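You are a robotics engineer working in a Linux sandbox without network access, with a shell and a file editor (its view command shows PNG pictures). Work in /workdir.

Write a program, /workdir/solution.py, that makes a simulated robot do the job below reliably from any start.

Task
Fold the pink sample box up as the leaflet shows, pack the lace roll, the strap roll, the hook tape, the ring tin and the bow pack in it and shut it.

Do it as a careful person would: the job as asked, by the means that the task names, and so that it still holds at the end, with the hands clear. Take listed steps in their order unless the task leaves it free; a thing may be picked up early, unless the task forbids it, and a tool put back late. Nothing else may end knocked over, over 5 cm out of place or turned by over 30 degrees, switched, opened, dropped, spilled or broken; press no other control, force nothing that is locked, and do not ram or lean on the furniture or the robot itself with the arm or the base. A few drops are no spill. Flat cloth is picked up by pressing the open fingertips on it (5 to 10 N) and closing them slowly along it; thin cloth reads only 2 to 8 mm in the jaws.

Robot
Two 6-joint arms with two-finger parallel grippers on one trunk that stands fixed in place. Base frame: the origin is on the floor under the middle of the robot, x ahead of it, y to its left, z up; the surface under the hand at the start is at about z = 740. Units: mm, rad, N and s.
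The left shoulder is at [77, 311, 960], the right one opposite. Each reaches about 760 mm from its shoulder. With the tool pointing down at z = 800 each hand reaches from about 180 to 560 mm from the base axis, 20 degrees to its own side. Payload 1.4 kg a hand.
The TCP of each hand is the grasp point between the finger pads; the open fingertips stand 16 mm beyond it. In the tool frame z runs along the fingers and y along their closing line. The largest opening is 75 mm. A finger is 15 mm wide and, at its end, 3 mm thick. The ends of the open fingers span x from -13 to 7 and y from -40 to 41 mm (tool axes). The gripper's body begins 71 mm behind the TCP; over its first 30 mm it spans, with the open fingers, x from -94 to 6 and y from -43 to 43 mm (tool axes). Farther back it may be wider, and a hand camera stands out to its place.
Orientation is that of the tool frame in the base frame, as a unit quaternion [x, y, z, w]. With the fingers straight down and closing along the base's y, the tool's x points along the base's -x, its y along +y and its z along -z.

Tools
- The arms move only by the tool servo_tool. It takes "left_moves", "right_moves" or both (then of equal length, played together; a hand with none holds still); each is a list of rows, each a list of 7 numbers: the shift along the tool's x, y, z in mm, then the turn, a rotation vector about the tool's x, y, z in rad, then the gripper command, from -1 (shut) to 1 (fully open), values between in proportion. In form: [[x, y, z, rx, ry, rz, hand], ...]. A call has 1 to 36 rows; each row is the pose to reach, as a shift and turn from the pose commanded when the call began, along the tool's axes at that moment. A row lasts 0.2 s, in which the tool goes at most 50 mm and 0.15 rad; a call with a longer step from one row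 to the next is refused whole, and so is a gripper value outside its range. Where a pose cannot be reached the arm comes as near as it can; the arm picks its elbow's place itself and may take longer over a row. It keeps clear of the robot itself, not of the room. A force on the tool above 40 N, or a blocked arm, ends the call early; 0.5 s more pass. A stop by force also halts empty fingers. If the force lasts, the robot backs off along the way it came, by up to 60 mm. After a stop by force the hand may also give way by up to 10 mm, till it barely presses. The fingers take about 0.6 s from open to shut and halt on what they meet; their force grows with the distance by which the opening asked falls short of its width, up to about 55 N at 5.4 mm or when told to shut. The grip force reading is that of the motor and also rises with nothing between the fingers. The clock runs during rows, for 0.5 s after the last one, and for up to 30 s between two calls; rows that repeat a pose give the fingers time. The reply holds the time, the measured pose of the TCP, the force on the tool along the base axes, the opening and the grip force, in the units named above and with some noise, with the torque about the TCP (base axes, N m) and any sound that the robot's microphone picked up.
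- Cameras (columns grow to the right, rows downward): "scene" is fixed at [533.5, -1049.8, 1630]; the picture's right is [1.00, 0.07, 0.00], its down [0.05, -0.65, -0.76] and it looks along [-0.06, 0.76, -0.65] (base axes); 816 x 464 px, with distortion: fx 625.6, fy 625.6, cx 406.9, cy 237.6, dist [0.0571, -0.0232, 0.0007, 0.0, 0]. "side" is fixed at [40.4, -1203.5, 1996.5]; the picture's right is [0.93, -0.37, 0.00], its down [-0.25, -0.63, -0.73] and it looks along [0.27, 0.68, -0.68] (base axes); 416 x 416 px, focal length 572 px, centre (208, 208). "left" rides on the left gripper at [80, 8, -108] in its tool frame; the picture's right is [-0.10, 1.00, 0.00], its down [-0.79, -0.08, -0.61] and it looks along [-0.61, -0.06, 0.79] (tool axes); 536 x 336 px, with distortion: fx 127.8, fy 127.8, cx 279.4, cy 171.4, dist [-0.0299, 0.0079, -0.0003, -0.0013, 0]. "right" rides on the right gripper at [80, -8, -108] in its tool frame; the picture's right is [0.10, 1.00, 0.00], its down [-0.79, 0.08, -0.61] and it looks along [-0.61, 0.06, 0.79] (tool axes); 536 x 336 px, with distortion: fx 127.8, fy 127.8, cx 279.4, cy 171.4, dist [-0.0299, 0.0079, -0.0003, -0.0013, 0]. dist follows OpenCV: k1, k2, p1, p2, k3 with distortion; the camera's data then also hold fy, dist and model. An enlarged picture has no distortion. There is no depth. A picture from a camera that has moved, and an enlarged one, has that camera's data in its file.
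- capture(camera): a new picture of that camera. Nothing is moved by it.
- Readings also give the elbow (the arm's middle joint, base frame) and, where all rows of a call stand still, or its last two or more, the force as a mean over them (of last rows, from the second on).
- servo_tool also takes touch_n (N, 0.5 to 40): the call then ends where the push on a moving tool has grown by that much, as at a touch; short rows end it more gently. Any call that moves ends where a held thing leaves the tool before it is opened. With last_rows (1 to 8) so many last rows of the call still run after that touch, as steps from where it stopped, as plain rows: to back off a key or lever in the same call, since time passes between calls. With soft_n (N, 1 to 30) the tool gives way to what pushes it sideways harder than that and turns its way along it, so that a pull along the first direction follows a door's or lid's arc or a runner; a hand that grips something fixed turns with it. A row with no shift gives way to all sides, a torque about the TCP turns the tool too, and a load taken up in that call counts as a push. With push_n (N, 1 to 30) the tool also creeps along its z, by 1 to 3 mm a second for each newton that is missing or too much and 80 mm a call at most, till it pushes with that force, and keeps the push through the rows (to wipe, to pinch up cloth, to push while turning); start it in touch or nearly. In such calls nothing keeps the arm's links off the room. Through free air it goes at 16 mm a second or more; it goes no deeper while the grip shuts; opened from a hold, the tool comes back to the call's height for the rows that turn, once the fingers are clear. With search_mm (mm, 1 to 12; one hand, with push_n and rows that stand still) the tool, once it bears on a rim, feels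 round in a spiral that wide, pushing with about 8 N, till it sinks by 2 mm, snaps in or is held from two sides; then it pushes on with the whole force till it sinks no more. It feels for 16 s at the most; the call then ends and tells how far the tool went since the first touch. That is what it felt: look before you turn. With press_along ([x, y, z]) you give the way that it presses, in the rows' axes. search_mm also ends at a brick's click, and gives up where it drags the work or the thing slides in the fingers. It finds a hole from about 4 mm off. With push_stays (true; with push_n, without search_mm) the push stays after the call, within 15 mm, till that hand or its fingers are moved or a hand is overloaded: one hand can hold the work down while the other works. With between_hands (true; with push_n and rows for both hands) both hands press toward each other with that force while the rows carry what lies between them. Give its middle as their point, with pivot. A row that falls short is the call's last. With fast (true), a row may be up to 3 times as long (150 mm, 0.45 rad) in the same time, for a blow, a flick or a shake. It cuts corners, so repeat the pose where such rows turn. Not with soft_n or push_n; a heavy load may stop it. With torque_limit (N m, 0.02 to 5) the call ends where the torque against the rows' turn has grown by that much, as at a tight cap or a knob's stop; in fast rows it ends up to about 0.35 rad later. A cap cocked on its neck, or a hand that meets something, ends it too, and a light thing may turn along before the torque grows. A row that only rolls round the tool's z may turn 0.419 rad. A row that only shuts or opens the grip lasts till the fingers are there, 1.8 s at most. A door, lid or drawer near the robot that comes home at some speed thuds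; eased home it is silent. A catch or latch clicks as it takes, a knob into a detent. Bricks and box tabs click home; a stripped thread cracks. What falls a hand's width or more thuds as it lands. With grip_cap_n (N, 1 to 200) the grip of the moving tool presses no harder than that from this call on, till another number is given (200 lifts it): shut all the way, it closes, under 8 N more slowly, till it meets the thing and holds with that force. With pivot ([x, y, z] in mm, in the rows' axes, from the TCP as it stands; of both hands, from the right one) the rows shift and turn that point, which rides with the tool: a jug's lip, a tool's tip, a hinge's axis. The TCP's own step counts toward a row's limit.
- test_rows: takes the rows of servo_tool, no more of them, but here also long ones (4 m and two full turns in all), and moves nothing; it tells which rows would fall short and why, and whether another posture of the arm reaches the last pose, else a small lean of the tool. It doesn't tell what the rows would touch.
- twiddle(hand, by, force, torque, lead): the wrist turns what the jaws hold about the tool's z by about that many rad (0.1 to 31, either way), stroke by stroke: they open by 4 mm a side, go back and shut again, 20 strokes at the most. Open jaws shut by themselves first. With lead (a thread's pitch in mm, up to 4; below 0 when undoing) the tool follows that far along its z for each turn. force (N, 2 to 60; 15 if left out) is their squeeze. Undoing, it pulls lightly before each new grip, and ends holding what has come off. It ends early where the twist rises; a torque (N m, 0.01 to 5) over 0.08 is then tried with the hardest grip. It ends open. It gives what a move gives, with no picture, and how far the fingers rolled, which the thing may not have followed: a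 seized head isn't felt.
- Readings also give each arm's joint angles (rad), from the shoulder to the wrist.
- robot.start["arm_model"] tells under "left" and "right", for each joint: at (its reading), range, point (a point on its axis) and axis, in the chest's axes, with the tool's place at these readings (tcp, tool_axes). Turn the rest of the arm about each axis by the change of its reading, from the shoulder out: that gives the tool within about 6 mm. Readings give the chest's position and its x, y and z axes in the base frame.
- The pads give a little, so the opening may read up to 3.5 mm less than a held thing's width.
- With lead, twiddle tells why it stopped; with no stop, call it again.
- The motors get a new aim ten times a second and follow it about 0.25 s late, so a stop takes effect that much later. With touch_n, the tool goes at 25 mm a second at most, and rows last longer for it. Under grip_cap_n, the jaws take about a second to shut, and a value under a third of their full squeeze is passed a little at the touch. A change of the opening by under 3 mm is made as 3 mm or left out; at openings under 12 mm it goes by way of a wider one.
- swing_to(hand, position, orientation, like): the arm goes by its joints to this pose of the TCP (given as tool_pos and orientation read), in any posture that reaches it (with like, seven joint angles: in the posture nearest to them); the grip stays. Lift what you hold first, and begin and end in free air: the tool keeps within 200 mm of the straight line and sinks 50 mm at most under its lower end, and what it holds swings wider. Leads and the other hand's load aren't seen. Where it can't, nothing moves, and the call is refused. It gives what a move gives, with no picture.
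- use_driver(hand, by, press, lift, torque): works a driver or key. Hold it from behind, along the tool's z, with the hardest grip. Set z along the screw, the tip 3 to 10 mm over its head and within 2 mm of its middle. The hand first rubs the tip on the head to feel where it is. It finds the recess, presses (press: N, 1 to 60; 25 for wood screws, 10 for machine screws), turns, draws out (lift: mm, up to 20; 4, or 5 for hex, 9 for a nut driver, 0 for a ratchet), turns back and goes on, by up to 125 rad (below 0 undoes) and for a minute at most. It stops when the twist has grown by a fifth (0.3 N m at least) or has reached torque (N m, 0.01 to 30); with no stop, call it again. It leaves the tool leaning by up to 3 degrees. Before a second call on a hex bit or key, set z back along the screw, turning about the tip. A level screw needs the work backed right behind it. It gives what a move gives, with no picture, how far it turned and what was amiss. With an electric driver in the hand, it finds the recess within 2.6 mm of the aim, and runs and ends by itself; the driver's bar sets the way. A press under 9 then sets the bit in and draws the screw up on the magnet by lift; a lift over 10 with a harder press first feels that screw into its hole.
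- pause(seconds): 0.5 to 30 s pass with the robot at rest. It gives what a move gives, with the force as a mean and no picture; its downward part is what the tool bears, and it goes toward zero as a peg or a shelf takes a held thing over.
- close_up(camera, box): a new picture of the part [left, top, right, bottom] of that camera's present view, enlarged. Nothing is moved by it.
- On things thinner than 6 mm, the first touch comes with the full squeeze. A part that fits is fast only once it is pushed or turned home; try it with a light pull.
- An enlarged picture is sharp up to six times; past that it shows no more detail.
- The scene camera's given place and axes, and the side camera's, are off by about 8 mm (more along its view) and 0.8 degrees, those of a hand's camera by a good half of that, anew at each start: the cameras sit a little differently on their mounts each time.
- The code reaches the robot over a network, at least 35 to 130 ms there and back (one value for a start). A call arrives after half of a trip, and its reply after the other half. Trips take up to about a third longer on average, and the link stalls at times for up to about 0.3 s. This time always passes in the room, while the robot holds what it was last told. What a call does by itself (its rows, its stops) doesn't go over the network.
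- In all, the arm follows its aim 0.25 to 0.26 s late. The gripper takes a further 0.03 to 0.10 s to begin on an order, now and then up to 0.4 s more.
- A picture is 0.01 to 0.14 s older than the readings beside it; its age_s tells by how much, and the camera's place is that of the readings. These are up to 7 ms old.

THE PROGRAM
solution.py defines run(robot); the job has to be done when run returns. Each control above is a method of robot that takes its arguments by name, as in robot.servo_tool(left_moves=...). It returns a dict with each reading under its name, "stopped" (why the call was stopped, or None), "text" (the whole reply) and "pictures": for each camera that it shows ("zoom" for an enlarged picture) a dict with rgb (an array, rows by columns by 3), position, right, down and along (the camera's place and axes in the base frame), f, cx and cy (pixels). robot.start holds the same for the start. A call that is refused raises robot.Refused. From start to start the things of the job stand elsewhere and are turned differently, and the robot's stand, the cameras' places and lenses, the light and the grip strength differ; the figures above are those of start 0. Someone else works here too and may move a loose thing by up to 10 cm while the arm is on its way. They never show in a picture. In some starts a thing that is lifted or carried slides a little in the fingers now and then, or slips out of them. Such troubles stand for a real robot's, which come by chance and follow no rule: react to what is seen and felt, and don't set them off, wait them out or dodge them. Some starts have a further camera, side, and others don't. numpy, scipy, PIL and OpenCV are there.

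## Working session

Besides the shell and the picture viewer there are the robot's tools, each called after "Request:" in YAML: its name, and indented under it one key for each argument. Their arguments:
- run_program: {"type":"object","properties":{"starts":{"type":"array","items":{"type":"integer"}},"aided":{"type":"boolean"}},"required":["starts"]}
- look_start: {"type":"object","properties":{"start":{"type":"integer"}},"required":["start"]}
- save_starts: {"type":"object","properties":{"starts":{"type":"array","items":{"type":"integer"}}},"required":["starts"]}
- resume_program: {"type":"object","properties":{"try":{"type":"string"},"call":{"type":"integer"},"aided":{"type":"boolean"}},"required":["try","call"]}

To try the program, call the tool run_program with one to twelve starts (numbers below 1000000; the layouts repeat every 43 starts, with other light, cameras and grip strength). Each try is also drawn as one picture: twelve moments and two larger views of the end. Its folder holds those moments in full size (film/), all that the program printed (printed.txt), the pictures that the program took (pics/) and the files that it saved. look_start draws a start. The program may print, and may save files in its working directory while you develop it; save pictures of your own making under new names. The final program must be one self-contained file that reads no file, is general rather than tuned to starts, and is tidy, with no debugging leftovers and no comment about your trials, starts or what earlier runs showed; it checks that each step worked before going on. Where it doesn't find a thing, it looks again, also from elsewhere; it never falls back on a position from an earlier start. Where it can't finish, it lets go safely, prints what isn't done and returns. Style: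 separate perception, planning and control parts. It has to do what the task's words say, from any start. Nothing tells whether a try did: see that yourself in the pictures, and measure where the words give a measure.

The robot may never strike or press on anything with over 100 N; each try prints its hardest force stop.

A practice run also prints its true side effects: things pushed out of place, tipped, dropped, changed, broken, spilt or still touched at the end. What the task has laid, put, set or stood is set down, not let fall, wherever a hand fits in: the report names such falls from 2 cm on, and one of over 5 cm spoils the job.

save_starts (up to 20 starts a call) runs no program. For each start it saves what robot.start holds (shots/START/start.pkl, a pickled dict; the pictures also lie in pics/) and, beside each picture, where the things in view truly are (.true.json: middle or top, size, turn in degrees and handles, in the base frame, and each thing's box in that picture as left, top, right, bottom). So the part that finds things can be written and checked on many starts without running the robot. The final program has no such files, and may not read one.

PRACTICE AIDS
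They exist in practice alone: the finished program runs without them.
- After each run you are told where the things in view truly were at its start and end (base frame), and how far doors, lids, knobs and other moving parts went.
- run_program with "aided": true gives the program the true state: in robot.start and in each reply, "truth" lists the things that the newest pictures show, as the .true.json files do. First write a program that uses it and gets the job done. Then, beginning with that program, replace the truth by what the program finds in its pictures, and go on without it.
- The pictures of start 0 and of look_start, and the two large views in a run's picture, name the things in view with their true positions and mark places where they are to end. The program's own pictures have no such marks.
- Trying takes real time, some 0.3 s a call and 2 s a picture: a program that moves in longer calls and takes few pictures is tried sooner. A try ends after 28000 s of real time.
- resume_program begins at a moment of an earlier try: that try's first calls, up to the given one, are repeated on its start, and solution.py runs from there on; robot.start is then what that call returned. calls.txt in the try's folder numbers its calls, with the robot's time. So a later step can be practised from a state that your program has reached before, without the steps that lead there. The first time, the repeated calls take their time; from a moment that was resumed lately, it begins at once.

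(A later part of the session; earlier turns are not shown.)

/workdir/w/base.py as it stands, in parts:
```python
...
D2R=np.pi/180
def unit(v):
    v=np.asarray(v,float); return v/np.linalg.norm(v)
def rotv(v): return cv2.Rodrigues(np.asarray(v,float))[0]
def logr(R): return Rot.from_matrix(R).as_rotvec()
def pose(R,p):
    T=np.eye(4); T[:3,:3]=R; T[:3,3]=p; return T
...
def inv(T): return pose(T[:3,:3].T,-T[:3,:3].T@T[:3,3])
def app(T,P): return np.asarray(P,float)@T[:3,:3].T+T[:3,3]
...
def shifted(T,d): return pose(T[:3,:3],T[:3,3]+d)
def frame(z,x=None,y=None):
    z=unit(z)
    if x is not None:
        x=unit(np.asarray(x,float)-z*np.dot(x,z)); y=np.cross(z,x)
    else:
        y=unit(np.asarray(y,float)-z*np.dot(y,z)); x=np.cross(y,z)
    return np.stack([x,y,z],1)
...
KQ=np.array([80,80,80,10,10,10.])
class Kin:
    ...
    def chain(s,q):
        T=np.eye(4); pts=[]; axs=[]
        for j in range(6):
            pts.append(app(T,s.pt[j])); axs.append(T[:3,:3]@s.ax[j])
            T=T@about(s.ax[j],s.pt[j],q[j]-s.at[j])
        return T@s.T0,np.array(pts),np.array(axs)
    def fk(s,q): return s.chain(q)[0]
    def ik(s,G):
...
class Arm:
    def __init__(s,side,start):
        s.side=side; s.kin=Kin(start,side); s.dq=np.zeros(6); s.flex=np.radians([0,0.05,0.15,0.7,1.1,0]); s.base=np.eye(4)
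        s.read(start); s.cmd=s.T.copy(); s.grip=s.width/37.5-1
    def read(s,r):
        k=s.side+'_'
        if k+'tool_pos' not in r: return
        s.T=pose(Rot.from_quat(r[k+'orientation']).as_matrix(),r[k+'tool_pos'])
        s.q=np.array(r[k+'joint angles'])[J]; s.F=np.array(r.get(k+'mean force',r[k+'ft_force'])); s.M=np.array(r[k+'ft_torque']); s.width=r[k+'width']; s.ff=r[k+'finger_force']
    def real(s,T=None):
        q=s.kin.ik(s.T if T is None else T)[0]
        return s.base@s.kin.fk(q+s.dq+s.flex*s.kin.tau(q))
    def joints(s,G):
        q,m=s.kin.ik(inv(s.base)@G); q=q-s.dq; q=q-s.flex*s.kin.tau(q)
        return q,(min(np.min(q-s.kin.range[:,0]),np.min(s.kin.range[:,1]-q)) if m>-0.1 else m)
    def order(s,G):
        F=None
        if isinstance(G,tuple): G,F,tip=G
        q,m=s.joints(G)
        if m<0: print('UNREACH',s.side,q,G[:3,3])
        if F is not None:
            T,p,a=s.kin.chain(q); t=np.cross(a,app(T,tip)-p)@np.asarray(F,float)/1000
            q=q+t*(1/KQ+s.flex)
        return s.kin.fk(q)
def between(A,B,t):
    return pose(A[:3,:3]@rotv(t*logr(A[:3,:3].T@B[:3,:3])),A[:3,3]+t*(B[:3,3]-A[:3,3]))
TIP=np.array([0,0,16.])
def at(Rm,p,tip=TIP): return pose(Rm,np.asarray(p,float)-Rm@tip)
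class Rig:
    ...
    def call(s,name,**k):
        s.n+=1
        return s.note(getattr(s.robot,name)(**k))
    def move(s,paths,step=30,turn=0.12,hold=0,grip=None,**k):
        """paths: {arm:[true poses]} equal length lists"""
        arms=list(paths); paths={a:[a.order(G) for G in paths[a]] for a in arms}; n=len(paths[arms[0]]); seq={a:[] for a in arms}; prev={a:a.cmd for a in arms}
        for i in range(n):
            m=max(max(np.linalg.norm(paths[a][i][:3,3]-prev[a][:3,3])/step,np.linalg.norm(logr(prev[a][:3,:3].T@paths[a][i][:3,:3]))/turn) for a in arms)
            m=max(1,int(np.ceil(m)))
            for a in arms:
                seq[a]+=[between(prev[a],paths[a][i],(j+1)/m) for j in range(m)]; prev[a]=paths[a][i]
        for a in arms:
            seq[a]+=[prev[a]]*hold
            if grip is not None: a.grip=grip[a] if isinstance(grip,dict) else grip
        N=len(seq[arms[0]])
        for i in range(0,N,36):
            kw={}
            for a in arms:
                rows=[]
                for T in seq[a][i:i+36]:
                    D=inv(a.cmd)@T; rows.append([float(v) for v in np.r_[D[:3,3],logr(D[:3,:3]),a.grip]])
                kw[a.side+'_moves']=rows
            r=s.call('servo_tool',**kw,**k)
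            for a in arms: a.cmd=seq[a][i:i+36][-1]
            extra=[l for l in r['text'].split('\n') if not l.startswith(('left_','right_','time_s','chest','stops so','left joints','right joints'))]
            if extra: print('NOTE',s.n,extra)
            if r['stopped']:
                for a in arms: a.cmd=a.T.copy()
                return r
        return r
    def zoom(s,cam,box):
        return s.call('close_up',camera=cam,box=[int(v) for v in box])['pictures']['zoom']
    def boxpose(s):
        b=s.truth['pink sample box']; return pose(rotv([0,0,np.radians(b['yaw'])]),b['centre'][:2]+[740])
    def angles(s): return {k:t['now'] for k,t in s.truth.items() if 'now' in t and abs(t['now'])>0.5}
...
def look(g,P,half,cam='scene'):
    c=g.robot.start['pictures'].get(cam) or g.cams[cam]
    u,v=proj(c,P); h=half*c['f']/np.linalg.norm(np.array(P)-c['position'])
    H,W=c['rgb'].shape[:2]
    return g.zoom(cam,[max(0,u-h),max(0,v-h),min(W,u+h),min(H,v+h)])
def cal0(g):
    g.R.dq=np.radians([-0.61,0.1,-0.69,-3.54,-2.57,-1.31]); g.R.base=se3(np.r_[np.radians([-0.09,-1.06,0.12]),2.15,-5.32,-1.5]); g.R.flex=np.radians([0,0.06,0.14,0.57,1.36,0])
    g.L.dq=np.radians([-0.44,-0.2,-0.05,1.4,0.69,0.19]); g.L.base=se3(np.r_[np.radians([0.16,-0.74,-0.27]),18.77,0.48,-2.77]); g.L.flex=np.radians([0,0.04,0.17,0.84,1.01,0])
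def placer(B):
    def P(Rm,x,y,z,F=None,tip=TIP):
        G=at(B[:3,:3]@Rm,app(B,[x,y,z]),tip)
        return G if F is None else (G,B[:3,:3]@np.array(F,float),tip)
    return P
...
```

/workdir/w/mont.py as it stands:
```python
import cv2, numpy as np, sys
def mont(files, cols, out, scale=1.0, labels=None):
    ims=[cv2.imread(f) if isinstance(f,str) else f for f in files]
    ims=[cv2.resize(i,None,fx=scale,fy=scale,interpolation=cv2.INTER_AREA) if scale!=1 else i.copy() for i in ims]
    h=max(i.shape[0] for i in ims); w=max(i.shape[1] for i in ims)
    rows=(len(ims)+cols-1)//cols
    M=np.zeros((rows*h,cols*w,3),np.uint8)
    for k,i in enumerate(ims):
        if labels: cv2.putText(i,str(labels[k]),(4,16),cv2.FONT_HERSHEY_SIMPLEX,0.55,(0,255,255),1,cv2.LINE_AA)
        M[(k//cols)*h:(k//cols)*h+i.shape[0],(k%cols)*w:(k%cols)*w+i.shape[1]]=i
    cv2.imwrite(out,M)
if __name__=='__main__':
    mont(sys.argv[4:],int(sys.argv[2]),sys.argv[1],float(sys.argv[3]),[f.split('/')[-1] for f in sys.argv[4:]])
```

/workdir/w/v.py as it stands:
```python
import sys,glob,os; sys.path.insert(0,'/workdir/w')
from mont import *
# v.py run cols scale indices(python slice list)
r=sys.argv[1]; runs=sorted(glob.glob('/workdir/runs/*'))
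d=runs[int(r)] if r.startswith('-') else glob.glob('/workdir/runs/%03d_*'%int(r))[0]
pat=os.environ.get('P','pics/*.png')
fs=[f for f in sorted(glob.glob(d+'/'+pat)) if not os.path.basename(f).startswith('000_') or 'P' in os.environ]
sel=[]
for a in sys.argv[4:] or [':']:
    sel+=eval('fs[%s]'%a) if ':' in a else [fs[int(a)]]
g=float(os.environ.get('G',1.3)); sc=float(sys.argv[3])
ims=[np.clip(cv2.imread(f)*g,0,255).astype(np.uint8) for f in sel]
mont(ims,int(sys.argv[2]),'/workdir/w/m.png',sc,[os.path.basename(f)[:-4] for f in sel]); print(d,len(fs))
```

```bash
cd /workdir; python3 - <<'E'
s=open('w/base.py').read()
a=s.index('    def order(s,G):'); b=s.index('def between(')
s=s[:a]+'''    def order(s,aim):
        q,m=s.joints(aim.G)
        if m<0: print('UNREACH',s.side,q,aim.G[:3,3])
        s.goal=q
        if aim.F is not None:
            T,p,a=s.kin.chain(q); t=np.cross(a,app(T,aim.tip)-p)@np.asarray(aim.F,float)/1000
            q=q+t*(1/KQ+s.flex)
        return s.kin.fk(q+s.bias)
    def lead(s,T):
        q=s.kin.ik(T)[0]; s.play=np.clip(s.play+2*(q-s.qprev),-PLAY,PLAY); s.qprev=q
        return s.kin.fk(q+s.play)
PLAY=np.array([2,5.5,3,3,3.5,2])*1e-3
class Aim:
    def __init__(s,G,width=None,F=None,tip=(0,0,16.)): s.G=G; s.width=width; s.F=F; s.tip=np.array(tip,float)
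'''+s[b:]
s=s.replace("s.read(start); s.cmd=s.T.copy(); s.grip=s.width/37.5-1","s.read(start); s.sync(); s.open=min(75,s.width); s.bias=np.zeros(6)\n    def sync(s):\n        s.cmd=s.T.copy(); s.want=s.T.copy(); s.play=np.zeros(6); s.qprev=s.kin.ik(s.T)[0]")
a=s.index('    def move(s,'); b=s.index('    def zoom(')
s=s[:a]+'''    def move(s,paths,step=30,turn=0.12,hold=0,**k):
        arms=list(paths); n=len(paths[arms[0]]); seq={a:[] for a in arms}; prev={a:(a.want,a.open) for a in arms}
        for i in range(n):
            nxt={}
            for a in arms:
                aim=paths[a][i]
                if not isinstance(aim,Aim): aim=Aim(aim)
                nxt[a]=(prev[a][0] if aim.G is None else a.order(aim),prev[a][1] if aim.width is None else aim.width); a.aim=aim if aim.G is not None else getattr(a,'aim',None)
            m=max(max(np.linalg.norm(nxt[a][0][:3,3]-prev[a][0][:3,3])/step,np.linalg.norm(logr(prev[a][0][:3,:3].T@nxt[a][0][:3,:3]))/turn) for a in arms)
            m=max(1,int(np.ceil(m)))
            for a in arms:
                seq[a]+=[(between(prev[a][0],nxt[a][0],(j+1)/m),nxt[a][1]) for j in range(m)]
            prev=nxt
        for a in arms: seq[a]+=[prev[a]]*hold
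        for i in range(0,len(seq[arms[0]]),36):
            kw={}; end={}
            for a in arms:
                rows=[]
                for T,w in seq[a][i:i+36]:
                    C=a.lead(T); D=inv(a.cmd)@C; rows.append([float(v) for v in np.r_[D[:3,3],logr(D[:3,:3]),np.clip(w/37.5-1,-1,1)]]); end[a]=(C,T,w)
                kw[a.side+'_moves']=rows
            r=s.call('servo_tool',**kw,**k)
            for a in arms: a.cmd,a.want,a.open=end[a]
            extra=[l for l in r['text'].split('\\n') if not l.startswith(('left_','right_','time_s','chest','stops so','left joints','right joints'))]
            if extra: print('NOTE',s.n,extra)
            if r['stopped'] or 'out of reach' in r['text']:
                for a in arms: a.sync()
                return r
        return r
    def settle(s,*arms,tol=0.8,n=3):
        for i in range(n):
            err=[np.linalg.norm(app(a.real(),a.aim.tip)-app(a.aim.G,a.aim.tip))+np.linalg.norm(logr(a.real()[:3,:3].T@a.aim.G[:3,:3]))*50 for a in arms]
            if max(err)<tol: break
            for a in arms: a.bias=a.bias+0.7*(a.goal-a.kin.ik(a.T)[0])
            s.move({a:[a.aim] for a in arms},hold=2)
    def grip(s,a,w,hold=0,**k): return s.move({a:[Aim(None,w)]},hold=hold,**k)
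'''+s[b:]
a=s.index('def placer(B)')
s=s[:a]+'''Z=np.array([0,0,1.])
def placer(B):
    def P(Rm,x,y,z,F=None,tip=TIP,w=None):
        return Aim(at(B[:3,:3]@Rm,app(B,[x,y,z]),np.array(tip,float)),w,None if F is None else B[:3,:3]@np.array(F,float),tip)
    return P
def short(k): return ''.join(w[0] for w in k.split()) if ' ' in k else k
def rep(g,A,B,tag='',tip=TIP):
    Bi=inv(B); b=g.truth['pink sample box']; T=Bi@A.real()
    print(g.n,tag,'tip',app(T,tip).round(1),'z',T[:3,2].round(2),'F',(Bi[:3,:3]@A.F).round(1),'w',A.width,A.ff,{short(k):v for k,v in g.angles().items()},app(Bi,b['centre']).round(),b['yaw'],b['tilt'])
'''
open('w/base.py','w').write(s)
E
cat > w/e7.py <<'E'
def run(robot):
    g=Rig(robot); cal0(g); B=g.boxpose(); L,R=g.L,g.R; P=placer(B)
    u=np.array([1.,0,0]); o=np.array([101.5,-20,0]); lean=0*D2R
    def hand(phi,a,w,z=2.8,F=None,cmd=None):
        c,s=np.cos(phi*D2R),np.sin(phi*D2R); y=u*c+Z*s
        Rm=frame(u*s-Z*c,y=y*sg)@rotv([0,lean,0])
        return P(Rm,*(o-a*u+z*Z),F=F,tip=[0,-sg*(w/2+1),16],w=cmd)
    for sg in (1,-1): print(sg,[L.joints(hand(p,20,60).G) for p in (0,20,35)], (B[:3,:3].T@hand(0,20,60).G[:3,:3])[:,0])
    sg=-1
    tipA=lambda: [0,-sg*(L.width/2+1),16]; tipB=lambda: [0,sg*(L.width/2),16]
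    def show(tag):
        look(g,app(B,[125,-20,15]),60); rep(g,L,B,tag,tipA()); print('     B',app(inv(B)@L.real(),tipB()))
    g.move({L:[hand(-2.5,20,72,80,cmd=72),hand(-2.5,20,72,10)]},hold=1); g.settle(L); show('above')
    g.move({L:[hand(-2.5,20,72,2.8),hand(-2.5,20,72,2.8,[0,0,-10])]},step=4,hold=2); show('down')
    g.grip(L,0,hold=6,grip_cap_n=6); show('pinch')
    w=L.width; a=20-(72-w)/2
    for th in (5,10,20,30,20,10,0,15,30,45):
        E=45*np.array([np.cos(th*D2R),np.sin(th*D2R)]); a=w-45
        phi=np.arctan2(E[1],E[0]+a)/D2R-2; ww=np.hypot(E[1],E[0]+a)
        g.move({L:[hand(phi,a,ww,2.8,[0,0,-10])]},step=4,turn=0.03,hold=2); show(th)
    g.grip(L,75,hold=4); show('open')
    g.move({L:[hand(phi,a,ww,40)]}); show('up')
    g.call('pause',seconds=20); show('wait')
E
cat w/base.py w/e7.py > solution.py
```

```text
(no output)
```

Request:
run_program:
  starts: [0]
  aided: true

```text
start 0: the program ran to its end; ended at 61 s after 35 calls; force stops 0; side effects: none; picture: runs/014_start0/film.png
truly, at the start (base frame, mm): pink sample box middle [466.0, 69.0, 741.0], turned -167.0 degrees; lace roll middle [466.0, 343.0, 752.0], turned 137.0 degrees; pink sample box inside top [467.0, 67.0, 743.0], turned -167.0 degrees; strap roll middle [613.0, 293.0, 749.0], turned 169.0 degrees; hook tape middle [696.0, -281.0, 754.0], turned 41.0 degrees; ring tin middle [546.0, -323.0, 750.0], turned -33.0 degrees; bow pack middle [530.0, -407.0, 751.0], turned -65.0 degrees; pink sample box right lid wing middle [400.0, -158.0, 741.0], turned to 0.0 degrees (shut 90.0, open 0.0); pink sample box right back ear middle [368.0, -60.0, 741.0], turned to 0.0 degrees (shut 90.0, open 0.0); pink sample box lid middle [511.0, -130.0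, 741.0], turned to 0.0 degrees (shut 90.0, open 0.0); pink sample box lid flap middle [532.0, -222.0, 741.0], turned to 0.0 degrees (shut 90.0, open 0.0); pink sample box back wall middle [489.0, -33.0, 741.0], turned to -0.0 degrees (shut 90.0, open 0.0); pink sample box right side middle [345.0, 41.0, 741.0], turned to 0.0 degrees (shut 90.0, open 0.0); pink sample box inner wall middle [432.0, 220.0, 741.0], turned to 0.0 degrees (shut 90.0, open 0.0); pink sample box left lid wing middle [623.0, -107.0, 741.0], turned to 0.0 degrees (shut 90.0, open 0.0); pink sample box wall top middle [438.0, 196.0, 741.0], turned to -0.0 degrees (shut 90.0, open 0.0)
truly, at the end (base frame, mm): pink sample box middle [462.0, 69.0, 741.0], turned -167.0 degrees; lace roll middle [466.0, 343.0, 752.0], turned 137.0 degrees; pink sample box inside top [462.0, 67.0, 743.0], turned -167.0 degrees; strap roll middle [613.0, 293.0, 749.0], turned 169.0 degrees; hook tape middle [696.0, -281.0, 754.0], turned 41.0 degrees; ring tin middle [546.0, -323.0, 750.0], turned -33.0 degrees; bow pack middle [530.0, -407.0, 751.0], turned -65.0 degrees; pink sample box right side middle [341.0, 41.0, 742.0], turned to 0.0 degrees (shut 90.0, open 0.0); pink sample box right front ear middle [317.0, 145.0, 742.0], turned to 0.0 degrees (shut 90.0, open 0.0); pink sample box right back ear middle [365.0, -60.0, 742.0], turned to 0.0 degrees (shut 90.0, open 0.0); pink sample box front wall middle [438.0, 171.0, 742.0], turned to 0.0 degrees (shut 90.0, open 0.0); pink sample box wall top middle [432.0, 196.0, 742.0], turned to -0.0 degrees (shut 90.0, open 0.0); pink sample box back wall middle [485.0, -33.0, 741.0], turned to 0.0 degrees (shut 90.0, open 0.0); pink sample box inner wall middle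 [426.0, 220.0, 742.0], turned to -0.0 degrees (shut 90.0, open 0.0); pink sample box right lid wing middle [397.0, -158.0, 742.0], turned to 0.0 degrees (shut 90.0, open 0.0); pink sample box left side middle [583.0, 97.0, 742.0], turned to 0.0 degrees (shut 90.0, open 0.0)
truly, parts that move: pink sample box right lid wing turns from 90 (shut) to 0 (open) degrees: 0 at the start, 0 to 0 on the way, 0 at the end; pink sample box right back ear turns from 90 (shut) to 0 (open) degrees: 0 at the start, 0 to 0 on the way, 0 at the end; pink sample box lid turns from 90 (shut) to 0 (open) degrees: 0 at the start, 0 to 0 on the way, 0 at the end; pink sample box lid flap turns from 90 (shut) to 0 (open) degrees: 0 at the start, 0 to 0 on the way, 0 at the end; pink sample box back wall turns from 90 (shut) to 0 (open) degrees: -0 at the start, -0 to -0 on the way, 0 at the end; pink sample box right side turns from 90 (shut) to 0 (open) degrees: 0 at the start, 0 to 10.3 on the way, 0 at the end; pink sample box inner wall turns from 90 (shut) to 0 (open) degrees: 0 at the start, 0 to 0 on the way, -0 at the end; pink sample box left lid wing turns from 90 (shut) to 0 (open) degrees: 0 at the start, 0 to 0 on the way, 0 at the end
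1. 0.]
-1 [(array([ 0.76,  0.76,  1.68,  0.66,  1.55, -0.59]), np.float64(0.873545499631653)), (array([ 0.64,  0.96,  1.32,  1.07,  1.28, -0.74]), np.float64(0.46712597841069115)), (array([ 0.57,  1.21,  0.9 ,  1.46,  1.13, -0.89]), np.float64(0.07274024712860738))] [-0. -1.  0.]
5 above tip [ 81.2 -19.1  11. ] z [-0.05 -0.   -1.  ] F [ 1.3 -2.4  0.5] w 72.0 0.1 {} [ 0. -0.  1.] -167.0 0
     B [154.09 -18.63   7.52]
7 down tip [ 83.  -20.8   1.2] z [-0.04  0.   -1.  ] F [-0.1  0.9 11.9] w 72.1 0.2 {} [ 0. -0.  1.] -167.0 0
     B [156.01 -20.54  -1.51]
9 pinch tip [ 85.5 -19.5   1.2] z [-0.05 -0.   -1.  ] F [ 0.2 -0.5 10.9] w 63.3 5.5 {} [1. 1. 1.] -167.0 0
     B [149.78 -19.48  -1.78]
11 5 tip [ 84.2 -20.3   1.3] z [ 0.03 -0.   -1.  ] F [ 2.2 -2.  10.2] w 63.1 4.4 {'rs': 6.2} [1. 1. 1.] -167.0 0
     B [148.29 -20.11   2.95]
13 10 tip [ 84.1 -20.6   1.7] z [ 0.08 -0.01 -1.  ] F [ 2.8 -2.8 10.2] w 63.0 4.1 {'rs': 10.3} [1. 1. 1.] -167.0 0
     B [147.88 -20.39   6.81]
15 20 tip [ 94.4 -17.7   2.3] z [ 0.19  0.01 -0.98] F [-0.3 -0.6  8.7] w 28.2 0.2 {} [4. 1. 1.] -167.0 0
     B [123.05 -18.03   7.9 ]
17 30 tip [103.7 -16.7   2.4] z [ 0.3   0.01 -0.95] F [ 1.8 -3.2  6.4] w 0.0 30.2 {} [10. -0.  1.] -166.0 0
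     B [104.63 -16.67   2.65]
19 20 tip [104.4 -16.7   2.5] z [ 0.18  0.02 -0.98] F [-5.3  3.   5.7] w 0.0 30.3 {} [10. -0.  1.] -166.0 0
     B [105.42 -16.7    2.69]
21 10 tip [104.9 -16.    2.4] z [ 0.06  0.02 -1.  ] F [-4.4  2.5  7.7] w 0.0 30.4 {} [10. -0.  1.] -166.0 0
     B [105.87 -16.05   2.42]
23 0 tip [105.4 -15.8   2. ] z [-0.06  0.02 -1.  ] F [-4.2  2.2  9.4] w 0.0 30.0 {} [10. -0.  1.] -166.0 0
     B [106.37 -15.85   1.91]
25 15 tip [105.  -16.8   1.9] z [ 0.12  0.01 -0.99] F [-0.1 -1.9  8.4] w 0.0 30.0 {} [10. -0.  1.] -166.0 0
     B [105.98 -16.81   2.03]
27 30 tip [103.8 -17.    2.4] z [ 0.3   0.01 -0.95] F [ 1.  -1.9  7.2] w 0.0 30.5 {} [10. -0.  1.] -166.0 0
     B [104.76 -17.01   2.66]
29 45 tip [101.3 -17.8   1.9] z [ 0.48  0.01 -0.88] F [ 3.2 -3.   6.8] w 0.0 30.2 {} [10. -0.  1.] -166.0 0
     B [102.2  -17.81   2.42]
31 open tip [ 97.3 -18.5   0.9] z [ 0.57  0.01 -0.82] F [2.8 0.7 9.8] w 74.2 0.0 {} [ 9. -0.  1.] -166.0 0
     B [158.96 -17.72  43.98]
33 up tip [ 78.1 -17.3  38. ] z [ 0.51  0.02 -0.86] F [ 5.8 -3.9 -0.9] w 75.0 0.1 {} [ 4. -1.  1.] -167.0 0
     B [143.45 -16.97  76.76]
35 wait tip [ 77.5 -17.3  38.3] z [ 0.51  0.02 -0.86] F [ 0.6 -0.4 -0.4] w 75.0 0.1 {} [ 4. -1.  1.] -167.0 0
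     B [142.97 -17.02  76.84]
```

```bash
cd /workdir; python3 w/v.py -1 3 1 0:6
```

```text
/workdir/runs/014_start0 16
```

View /workdir/w/m.png

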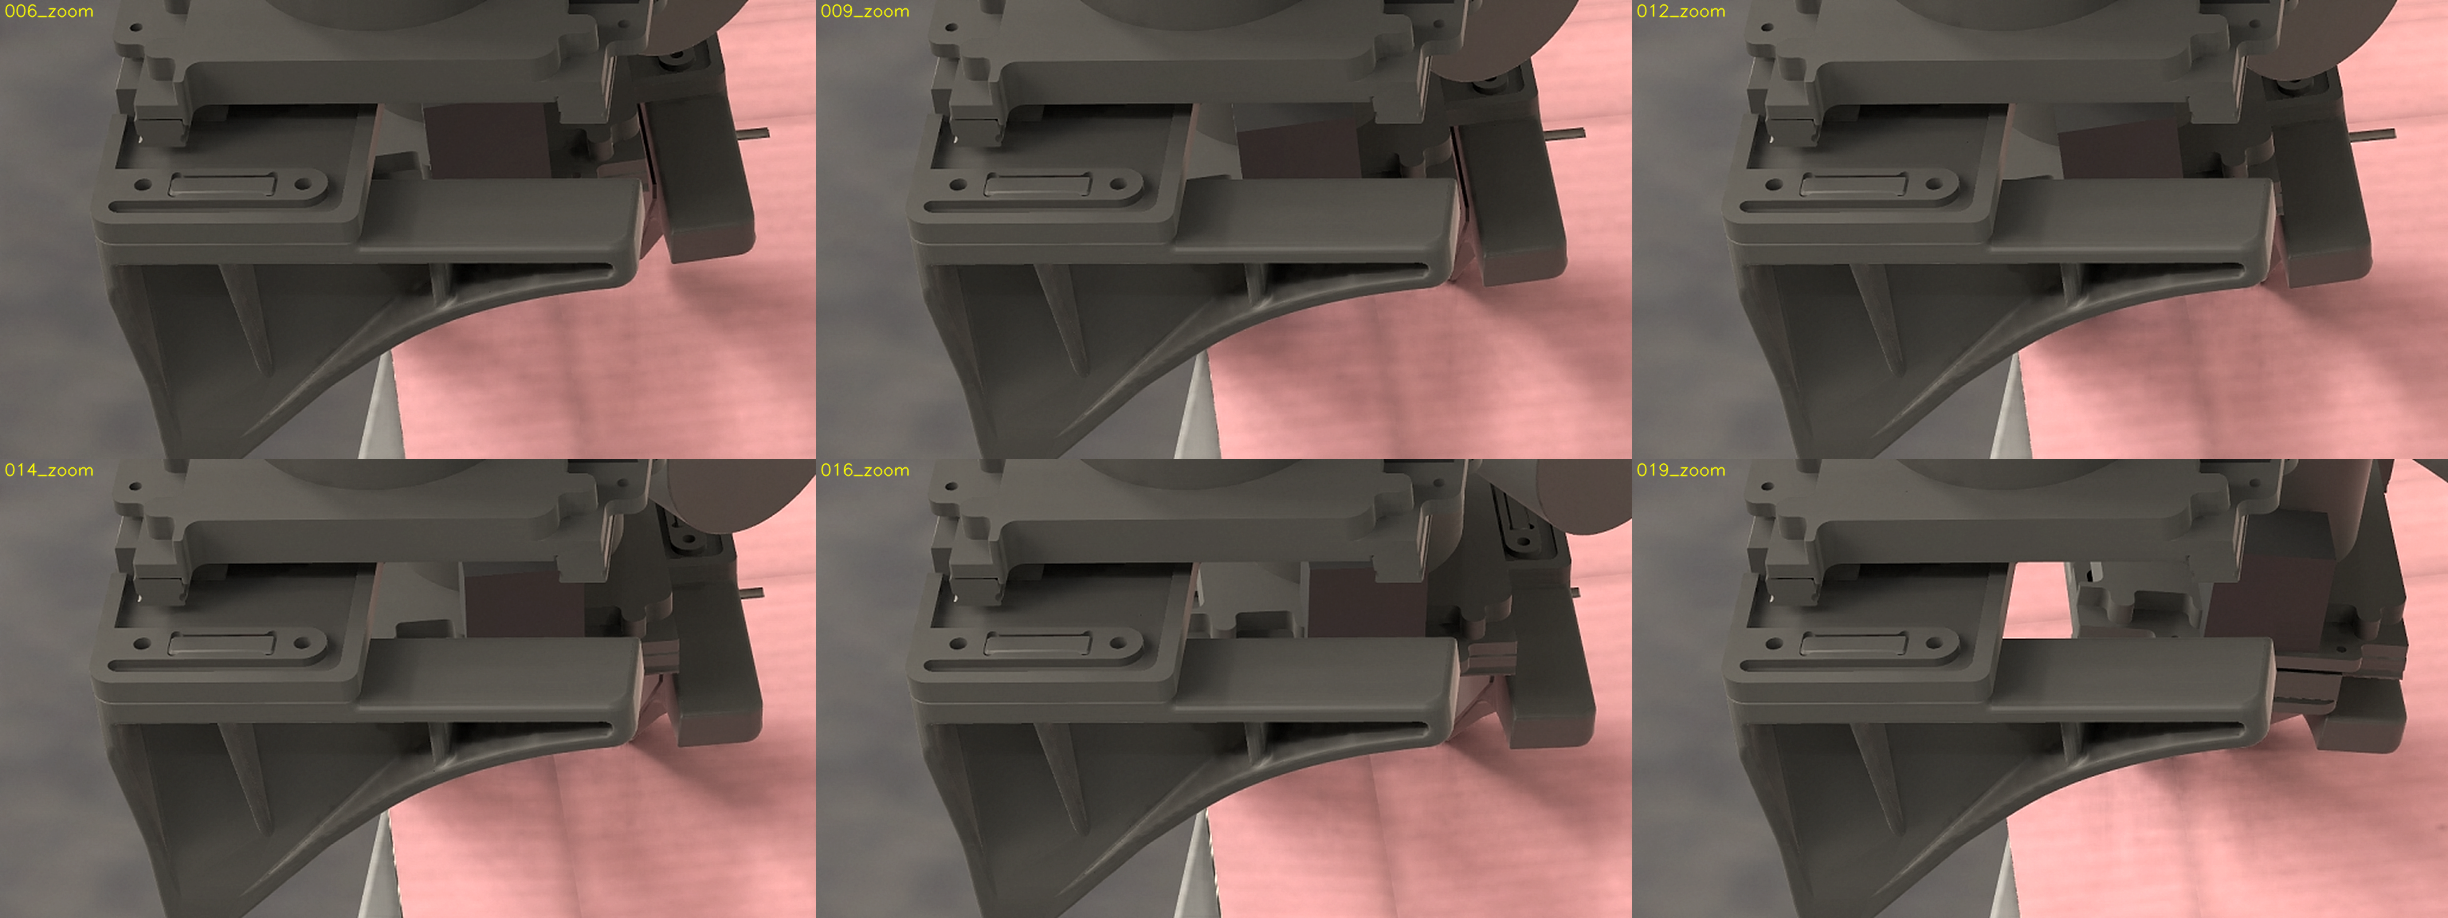

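```bash
cd /workdir; cat > w/e7.py <<'E'
def run(robot):
    g=Rig(robot); cal0(g); B=g.boxpose(); L,R=g.L,g.R; P=placer(B)
    g.move({R:[pose(frame([0,0,-1],x=[-0.5,0.8,0]),[200,-560,950])]},step=45)
    u=np.array([1.,0,0]); o=np.array([101.5,-20,0]); lean=0*D2R
    def hand(phi,a,w,z=2.8,F=None,cmd=None):
        c,s=np.cos(phi*D2R),np.sin(phi*D2R); y=u*c+Z*s
        Rm=frame(u*s-Z*c,y=y*sg)@rotv([0,lean,0])
        return P(Rm,*(o-a*u+z*Z),F=F,tip=[0,-sg*(w/2+1),16],w=cmd)
    sg=-1
    tipA=lambda: [0,-sg*(L.width/2+1),16]; tipB=lambda: [0,sg*(L.width/2),16]
    def show(tag):
        look(g,app(B,[125,-20,15]),60); rep(g,L,B,tag,tipA()); print('     B',app(inv(B)@L.real(),tipB()))
    g.move({L:[hand(-2.5,20,72,80,cmd=72),hand(-2.5,20,72,10)]},hold=1); g.settle(L)
    g.move({L:[hand(-2.5,20,72,2.8),hand(-2.5,20,72,2.8,[0,0,-20])]},step=4,hold=2); show('down')
    g.grip(L,0,hold=6,grip_cap_n=14); show('pinch')
    w=L.width; a=20-(72-w)/2
    for th in (8,14,20,25,30,37,45):
        E=45*np.array([np.cos(th*D2R),np.sin(th*D2R)]); a=w-45
        phi=np.arctan2(E[1],E[0]+a)/D2R-2; ww=np.hypot(E[1],E[0]+a)
        g.move({L:[hand(phi,a,ww,2.8,[0,0,-20])]},step=4,turn=0.03,hold=2); show(th)
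        if L.width<30: break
    g.grip(L,75,hold=4); show('open')
    g.move({L:[hand(phi,a,ww,40)]}); show('up')
    g.call('pause',seconds=20); show('wait')
E
cat w/base.py w/e7.py > solution.py
```

```text
(no output)
```

Request:
run_program:
  starts: [0]
  aided: true

```text
start 0: the program ran to its end; ended at 58 s after 28 calls; force stops 0; side effects: none; picture: runs/015_start0/film.png
truly, at the start (base frame, mm): pink sample box middle [466.0, 69.0, 741.0], turned -167.0 degrees; lace roll middle [466.0, 343.0, 752.0], turned 137.0 degrees; pink sample box inside top [467.0, 67.0, 743.0], turned -167.0 degrees; strap roll middle [613.0, 293.0, 749.0], turned 169.0 degrees; hook tape middle [696.0, -281.0, 754.0], turned 41.0 degrees; ring tin middle [546.0, -323.0, 750.0], turned -33.0 degrees; bow pack middle [530.0, -407.0, 751.0], turned -65.0 degrees; pink sample box right lid wing middle [400.0, -158.0, 741.0], turned to 0.0 degrees (shut 90.0, open 0.0); pink sample box right back ear middle [368.0, -60.0, 741.0], turned to 0.0 degrees (shut 90.0, open 0.0); pink sample box lid middle [511.0, -130.0, 741.0], turned to 0.0 degrees (shut 90.0, open 0.0); pink sample box lid flap middle [532.0, -222.0, 741.0], turned to 0.0 degrees (shut 90.0, open 0.0); pink sample box back wall middle [489.0, -33.0, 741.0], turned to -0.0 degrees (shut 90.0, open 0.0); pink sample box right side middle [345.0, 41.0, 741.0], turned to 0.0 degrees (shut 90.0, open 0.0); pink sample box inner wall middle [432.0, 220.0, 741.0], turned to 0.0 degrees (shut 90.0, open 0.0); pink sample box left lid wing middle [623.0, -107.0, 741.0], turned to 0.0 degrees (shut 90.0, open 0.0); pink sample box wall top middle [438.0, 196.0, 741.0], turned to -0.0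 degrees (shut 90.0, open 0.0)
truly, at the end (base frame, mm): pink sample box middle [467.0, 68.0, 742.0], turned -168.0 degrees; lace roll middle [466.0, 343.0, 752.0], turned 137.0 degrees; pink sample box inside top [468.0, 66.0, 743.0], turned -168.0 degrees; strap roll middle [613.0, 293.0, 749.0], turned 169.0 degrees; hook tape middle [696.0, -281.0, 754.0], turned 41.0 degrees; ring tin middle [546.0, -323.0, 750.0], turned -33.0 degrees; bow pack middle [530.0, -407.0, 751.0], turned -65.0 degrees; pink sample box right side middle [347.0, 41.0, 747.0], turned to 13.7 degrees (shut 90.0, open 0.0); pink sample box right front ear middle [324.0, 146.0, 747.0], turned to 0.0 degrees (shut 90.0, open 0.0); pink sample box right back ear middle [369.0, -60.0, 747.0], turned to 0.0 degrees (shut 90.0, open 0.0); pink sample box front wall middle [445.0, 170.0, 742.0], turned to 0.0 degrees (shut 90.0, open 0.0); pink sample box wall top middle [439.0, 195.0, 742.0], turned to -0.0 degrees (shut 90.0, open 0.0); pink sample box back wall middle [490.0, -34.0, 742.0], turned to -0.0 degrees (shut 90.0, open 0.0); pink sample box inner wall middle [434.0, 220.0, 742.0], turned to -0.0 degrees (shut 90.0, open 0.0); pink sample box right lid wing middle [400.0, -158.0, 742.0], turned to 0.0 degrees (shut 90.0, open 0.0); pink sample box left side middle [589.0, 95.0, 742.0], turned to 0.0 degrees (shut 90.0, open 0.0)
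truly, parts that move: pink sample box right lid wing turns from 90 (shut) to 0 (open) degrees: 0 at the start, 0 to 0 on the way, 0 at the end; pink sample box right back ear turns from 90 (shut) to 0 (open) degrees: 0 at the start, 0 to 0 on the way, 0 at the end; pink sample box lid turns from 90 (shut) to 0 (open) degrees: 0 at the start, 0 to 0 on the way, 0 at the end; pink sample box lid flap turns from 90 (shut) to 0 (open) degrees: 0 at the start, 0 to 0 on the way, 0 at the end; pink sample box back wall turns from 90 (shut) to 0 (open) degrees: -0 at the start, -0 to -0 on the way, -0 at the end; pink sample box right side turns from 90 (shut) to 0 (open) degrees: 0 at the start, 0 to 33.1 on the way, 13.7 at the end; pink sample box inner wall turns from 90 (shut) to 0 (open) degrees: 0 at the start, 0 to 0 on the way, -0 at the end; pink sample box left lid wing turns from 90 (shut) to 0 (open) degrees: 0 at the start, 0 to 0 on the way, 0 at the end
6 down tip [ 84.5 -20.1  -0.9] z [-0.03  0.   -1.  ] F [-0.3  1.2 21.3] w 72.1 0.5 {} [ 0. -0.  1.] -167.0 0
     B [157.51 -19.9   -3.35]
8 pinch tip [ 86.1 -19.3  -1. ] z [-0.04  0.01 -1.  ] F [-0.8  1.  21.1] w 63.9 13.7 {} [1. 1. 1.] -167.0 0
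     B [150.96 -19.34  -3.8 ]
10 8 tip [ 83.7 -20.1  -0.3] z [ 0.06 -0.01 -1.  ] F [ 2.2 -0.6 20.3] w 63.6 11.4 {'rs': 8.7} [1. 1. 1.] -167.0 0
     B [148.22 -20.03   3.35]
12 14 tip [ 83.4 -19.9  -0.5] z [ 0.12 -0.01 -0.99] F [ 2.  -0.2 20.3] w 63.1 9.9 {'rs': 14.4} [1. 1. 1.] -167.0 0
     B [146.99 -19.71   7.37]
14 20 tip [ 82.7 -19.7  -0.3] z [ 0.2  -0.01 -0.98] F [ 2.7 -1.  20.4] w 62.5 15.0 {'rs': 20.8} [1. 1. 1.] -167.0 0
     B [144.95 -19.68  12.26]
16 25 tip [ 82.2 -19.8  -0.3] z [ 0.25 -0.01 -0.97] F [ 3.  -1.2 20.7] w 62.1 12.0 {'rs': 25.5} [1. 1. 1.] -167.0 0
     B [143.21 -19.76  15.64]
18 30 tip [ 83.1 -20.   -0.4] z [ 0.31 -0.01 -0.95] F [ 3.  -1.5 20.7] w 60.1 9.7 {'rs': 30.6} [1. 1. 1.] -167.0 0
     B [141.09 -19.78  18.78]
20 37 tip [ 87.9 -19.8  -0.5] z [ 0.41 -0.   -0.91] F [ 0.7  1.  19.6] w 51.4 7.4 {'rs': 33.0} [-2.  1.  1.] -168.0 0
     B [135.66 -19.71  20.97]
22 45 tip [ 95.  -16.9  -0.7] z [ 0.45  0.01 -0.89] F [-0.3 -0.5 18.2] w 0.0 24.0 {'rs': 13.7} [0. 1. 1.] -167.0 0
     B [ 95.93 -16.93  -0.27]
24 open tip [ 92.2 -19.4  -1.3] z [ 0.54 -0.01 -0.84] F [ 2.8  0.2 20.2] w 73.8 0.1 {'rs': 13.7} [0. 1. 1.] -167.0 0
     B [155.07 -18.82  39.21]
26 up tip [ 77.6 -18.2  38.1] z [ 0.51  0.01 -0.86] F [ 1.1 -0.9 -1.9] w 75.0 0.0 {'rs': 13.7} [-1.  1.  2.] -168.0 0
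     B [142.92 -17.68  76.98]
28 wait tip [ 77.2 -18.3  38.3] z [ 0.51  0.01 -0.86] F [ 0.2 -0.  -0.4] w 75.0 0.0 {'rs': 13.7} [-1.  1.  2.] -168.0 0
     B [142.63 -17.73  76.97]
```

```bash
cd /workdir; python3 w/v.py -1 4 0.6 0:12
```

```text
/workdir/runs/015_start0 12
```

View /workdir/w/m.png

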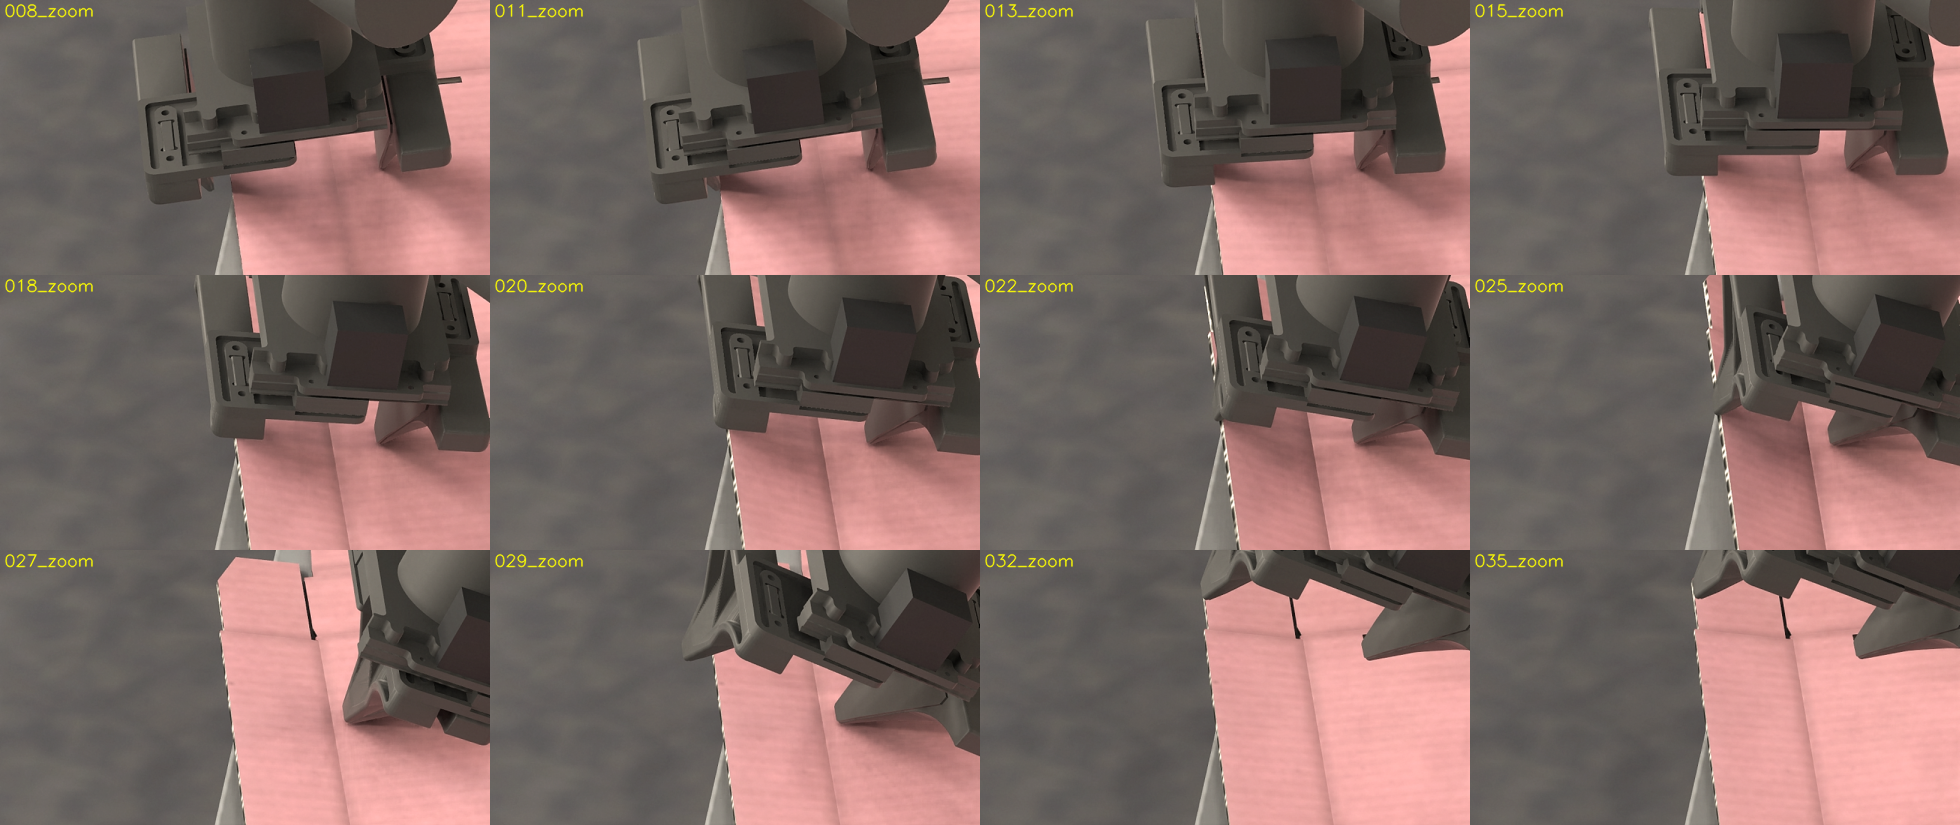

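```bash
cd /workdir; cat > w/prim.py <<'E'
class Jaw:
    """Hand poses astride a crease: o hinge point, u outward."""
    def __init__(s,arm,o,u,sg,lean):
        s.arm=arm; s.o=np.array(o,float); s.u=unit(u); s.sg=sg; s.lean=lean
    def aim(s,phi,a,z,w,press=0,cmd=None):
        c,n=np.cos(phi*D2R),np.sin(phi*D2R)
        Rm=frame(s.u*n-Z*c,y=(s.u*c+Z*n)*s.sg)@rotv([0,s.lean*D2R,0])
        tip=np.array([5*np.clip(Rm[2,0]*-10,-1,1),-s.sg*w/2,16])
        return Aim(at(Rm,s.o-a*s.u+z*Z,tip),cmd,np.array([0,0,-press]) if press else None,tip)
    def where(s):
        T=s.arm.real(); A=app(T,[0,-s.sg*s.arm.width/2,16])-s.o
        return -A@s.u,A[2],np.degrees(np.arcsin(T[2,1]*s.sg))
def choose(g,arms,B,hinge,u,span,keys=((-5,24,3,75),(30,24,3,65),(25,0,3,3))):
    best=None; h=np.cross(Z,u)
    for A in arms:
        for sg in (1,-1):
            for lean in (-30,-20,-10,0,10,20,30):
                for d in span:
                    j=Jaw(A,app(B,hinge+h*d),B[:3,:3]@u,sg,lean); G=j.aim(0,0,0,0).G
                    if G[2,0]>np.sin(16*D2R): continue
                    m=min(A.joints(j.aim(*k).G)[1] for k in keys)
                    sc=min(m,0.3)-abs(lean)*0.004-abs(d)*0.0005
                    if best is None or sc>best[0]: best=(sc,m,j,d)
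    print('choose',best[2].arm.side,best[2].sg,best[2].lean,best[3],round(best[1],2))
    return best[2]
def raise_flap(g,j,L,show,final=24,press=22,squeeze=10):
    A=j.arm; a0=69-L
    g.move({A:[j.aim(-2.2,a0,90,75,cmd=75),j.aim(-2.2,a0,10,75)]},hold=1); g.settle(A)
    g.move({A:[j.aim(-2.2,a0,2.8,75),j.aim(-2.2,a0,2.8,75,press)]},step=4,hold=1)
    g.grip(A,0,hold=6,grip_cap_n=squeeze); show('pinch')
    w=A.width; a=j.where()[0]
    def arc(t,w,e0=0):
        return j.aim(t,a,2.8,w,press)
    g.move({A:[j.aim(t,a,2.8,w-3*(t/28)**2,press) for t in (0,7,14,21,28)]},step=4,turn=0.04,hold=1); show('tilt')
    g.move({A:[j.aim(28,a,2.8,72,press,cmd=72)]},step=4,hold=2)
    g.move({A:[j.aim(t,a,2.8,72,press) for t in (20,10,0)]},step=6,turn=0.06,hold=1); show('back')
    g.move({A:[j.aim(0,a,2.8,w-3,press,cmd=0)]},hold=6,step=4); show('pinch2'); w=A.width
    for t,dw in ((8,2),(16,6),(24,12)):
        g.move({A:[j.aim(t,a,2.8,w-dw,press)]},step=4,turn=0.04,hold=1); show(t)
    g.move({A:[j.aim(final,4,5,10,0)]},step=4,hold=3,grip_cap_n=30); show('shut')
    g.move({A:[j.aim(final,1.5,5,3,0)]},step=4,hold=3); show('shut')
    g.grip(A,40,hold=3)
    g.move({A:[j.aim(0,20,8,40),j.aim(0,20,90,40)]}); show('free')
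def park(g,A):
    s=1 if A.side=='left' else -1
    A.bias[:]=0
    g.move({A:[shifted(A.real(),[0,0,max(0,900-A.T[2,3])]),pose(frame([0,0,-1],x=[-0.5,-0.8*s,0]),[200,560*s,950])]},step=45)
E
cat > w/e8.py <<'E'
def run(robot):
    g=Rig(robot); cal0(g); L,R=g.L,g.R
    park(g,R)
    for s in (1,-1):
        B=g.boxpose(); u=np.array([s,0,0.]); j=choose(g,[L],B,u*101.5,u,(-40,0,40))
        def show(tag):
            look(g,j.o+Z*15,70); b=g.truth['pink sample box']
            print(g.n,tag,np.round(j.where(),1),'F',(B[:3,:3].T@L.F).round(),'w',L.width,L.ff,{short(k):v for k,v in g.angles().items()},app(inv(B),b['centre']).round(),b['yaw'],b['tilt'])
        raise_flap(g,j,45,show)
E
cat w/base.py w/prim.py w/e8.py > solution.py
```

```text
(no output)
```

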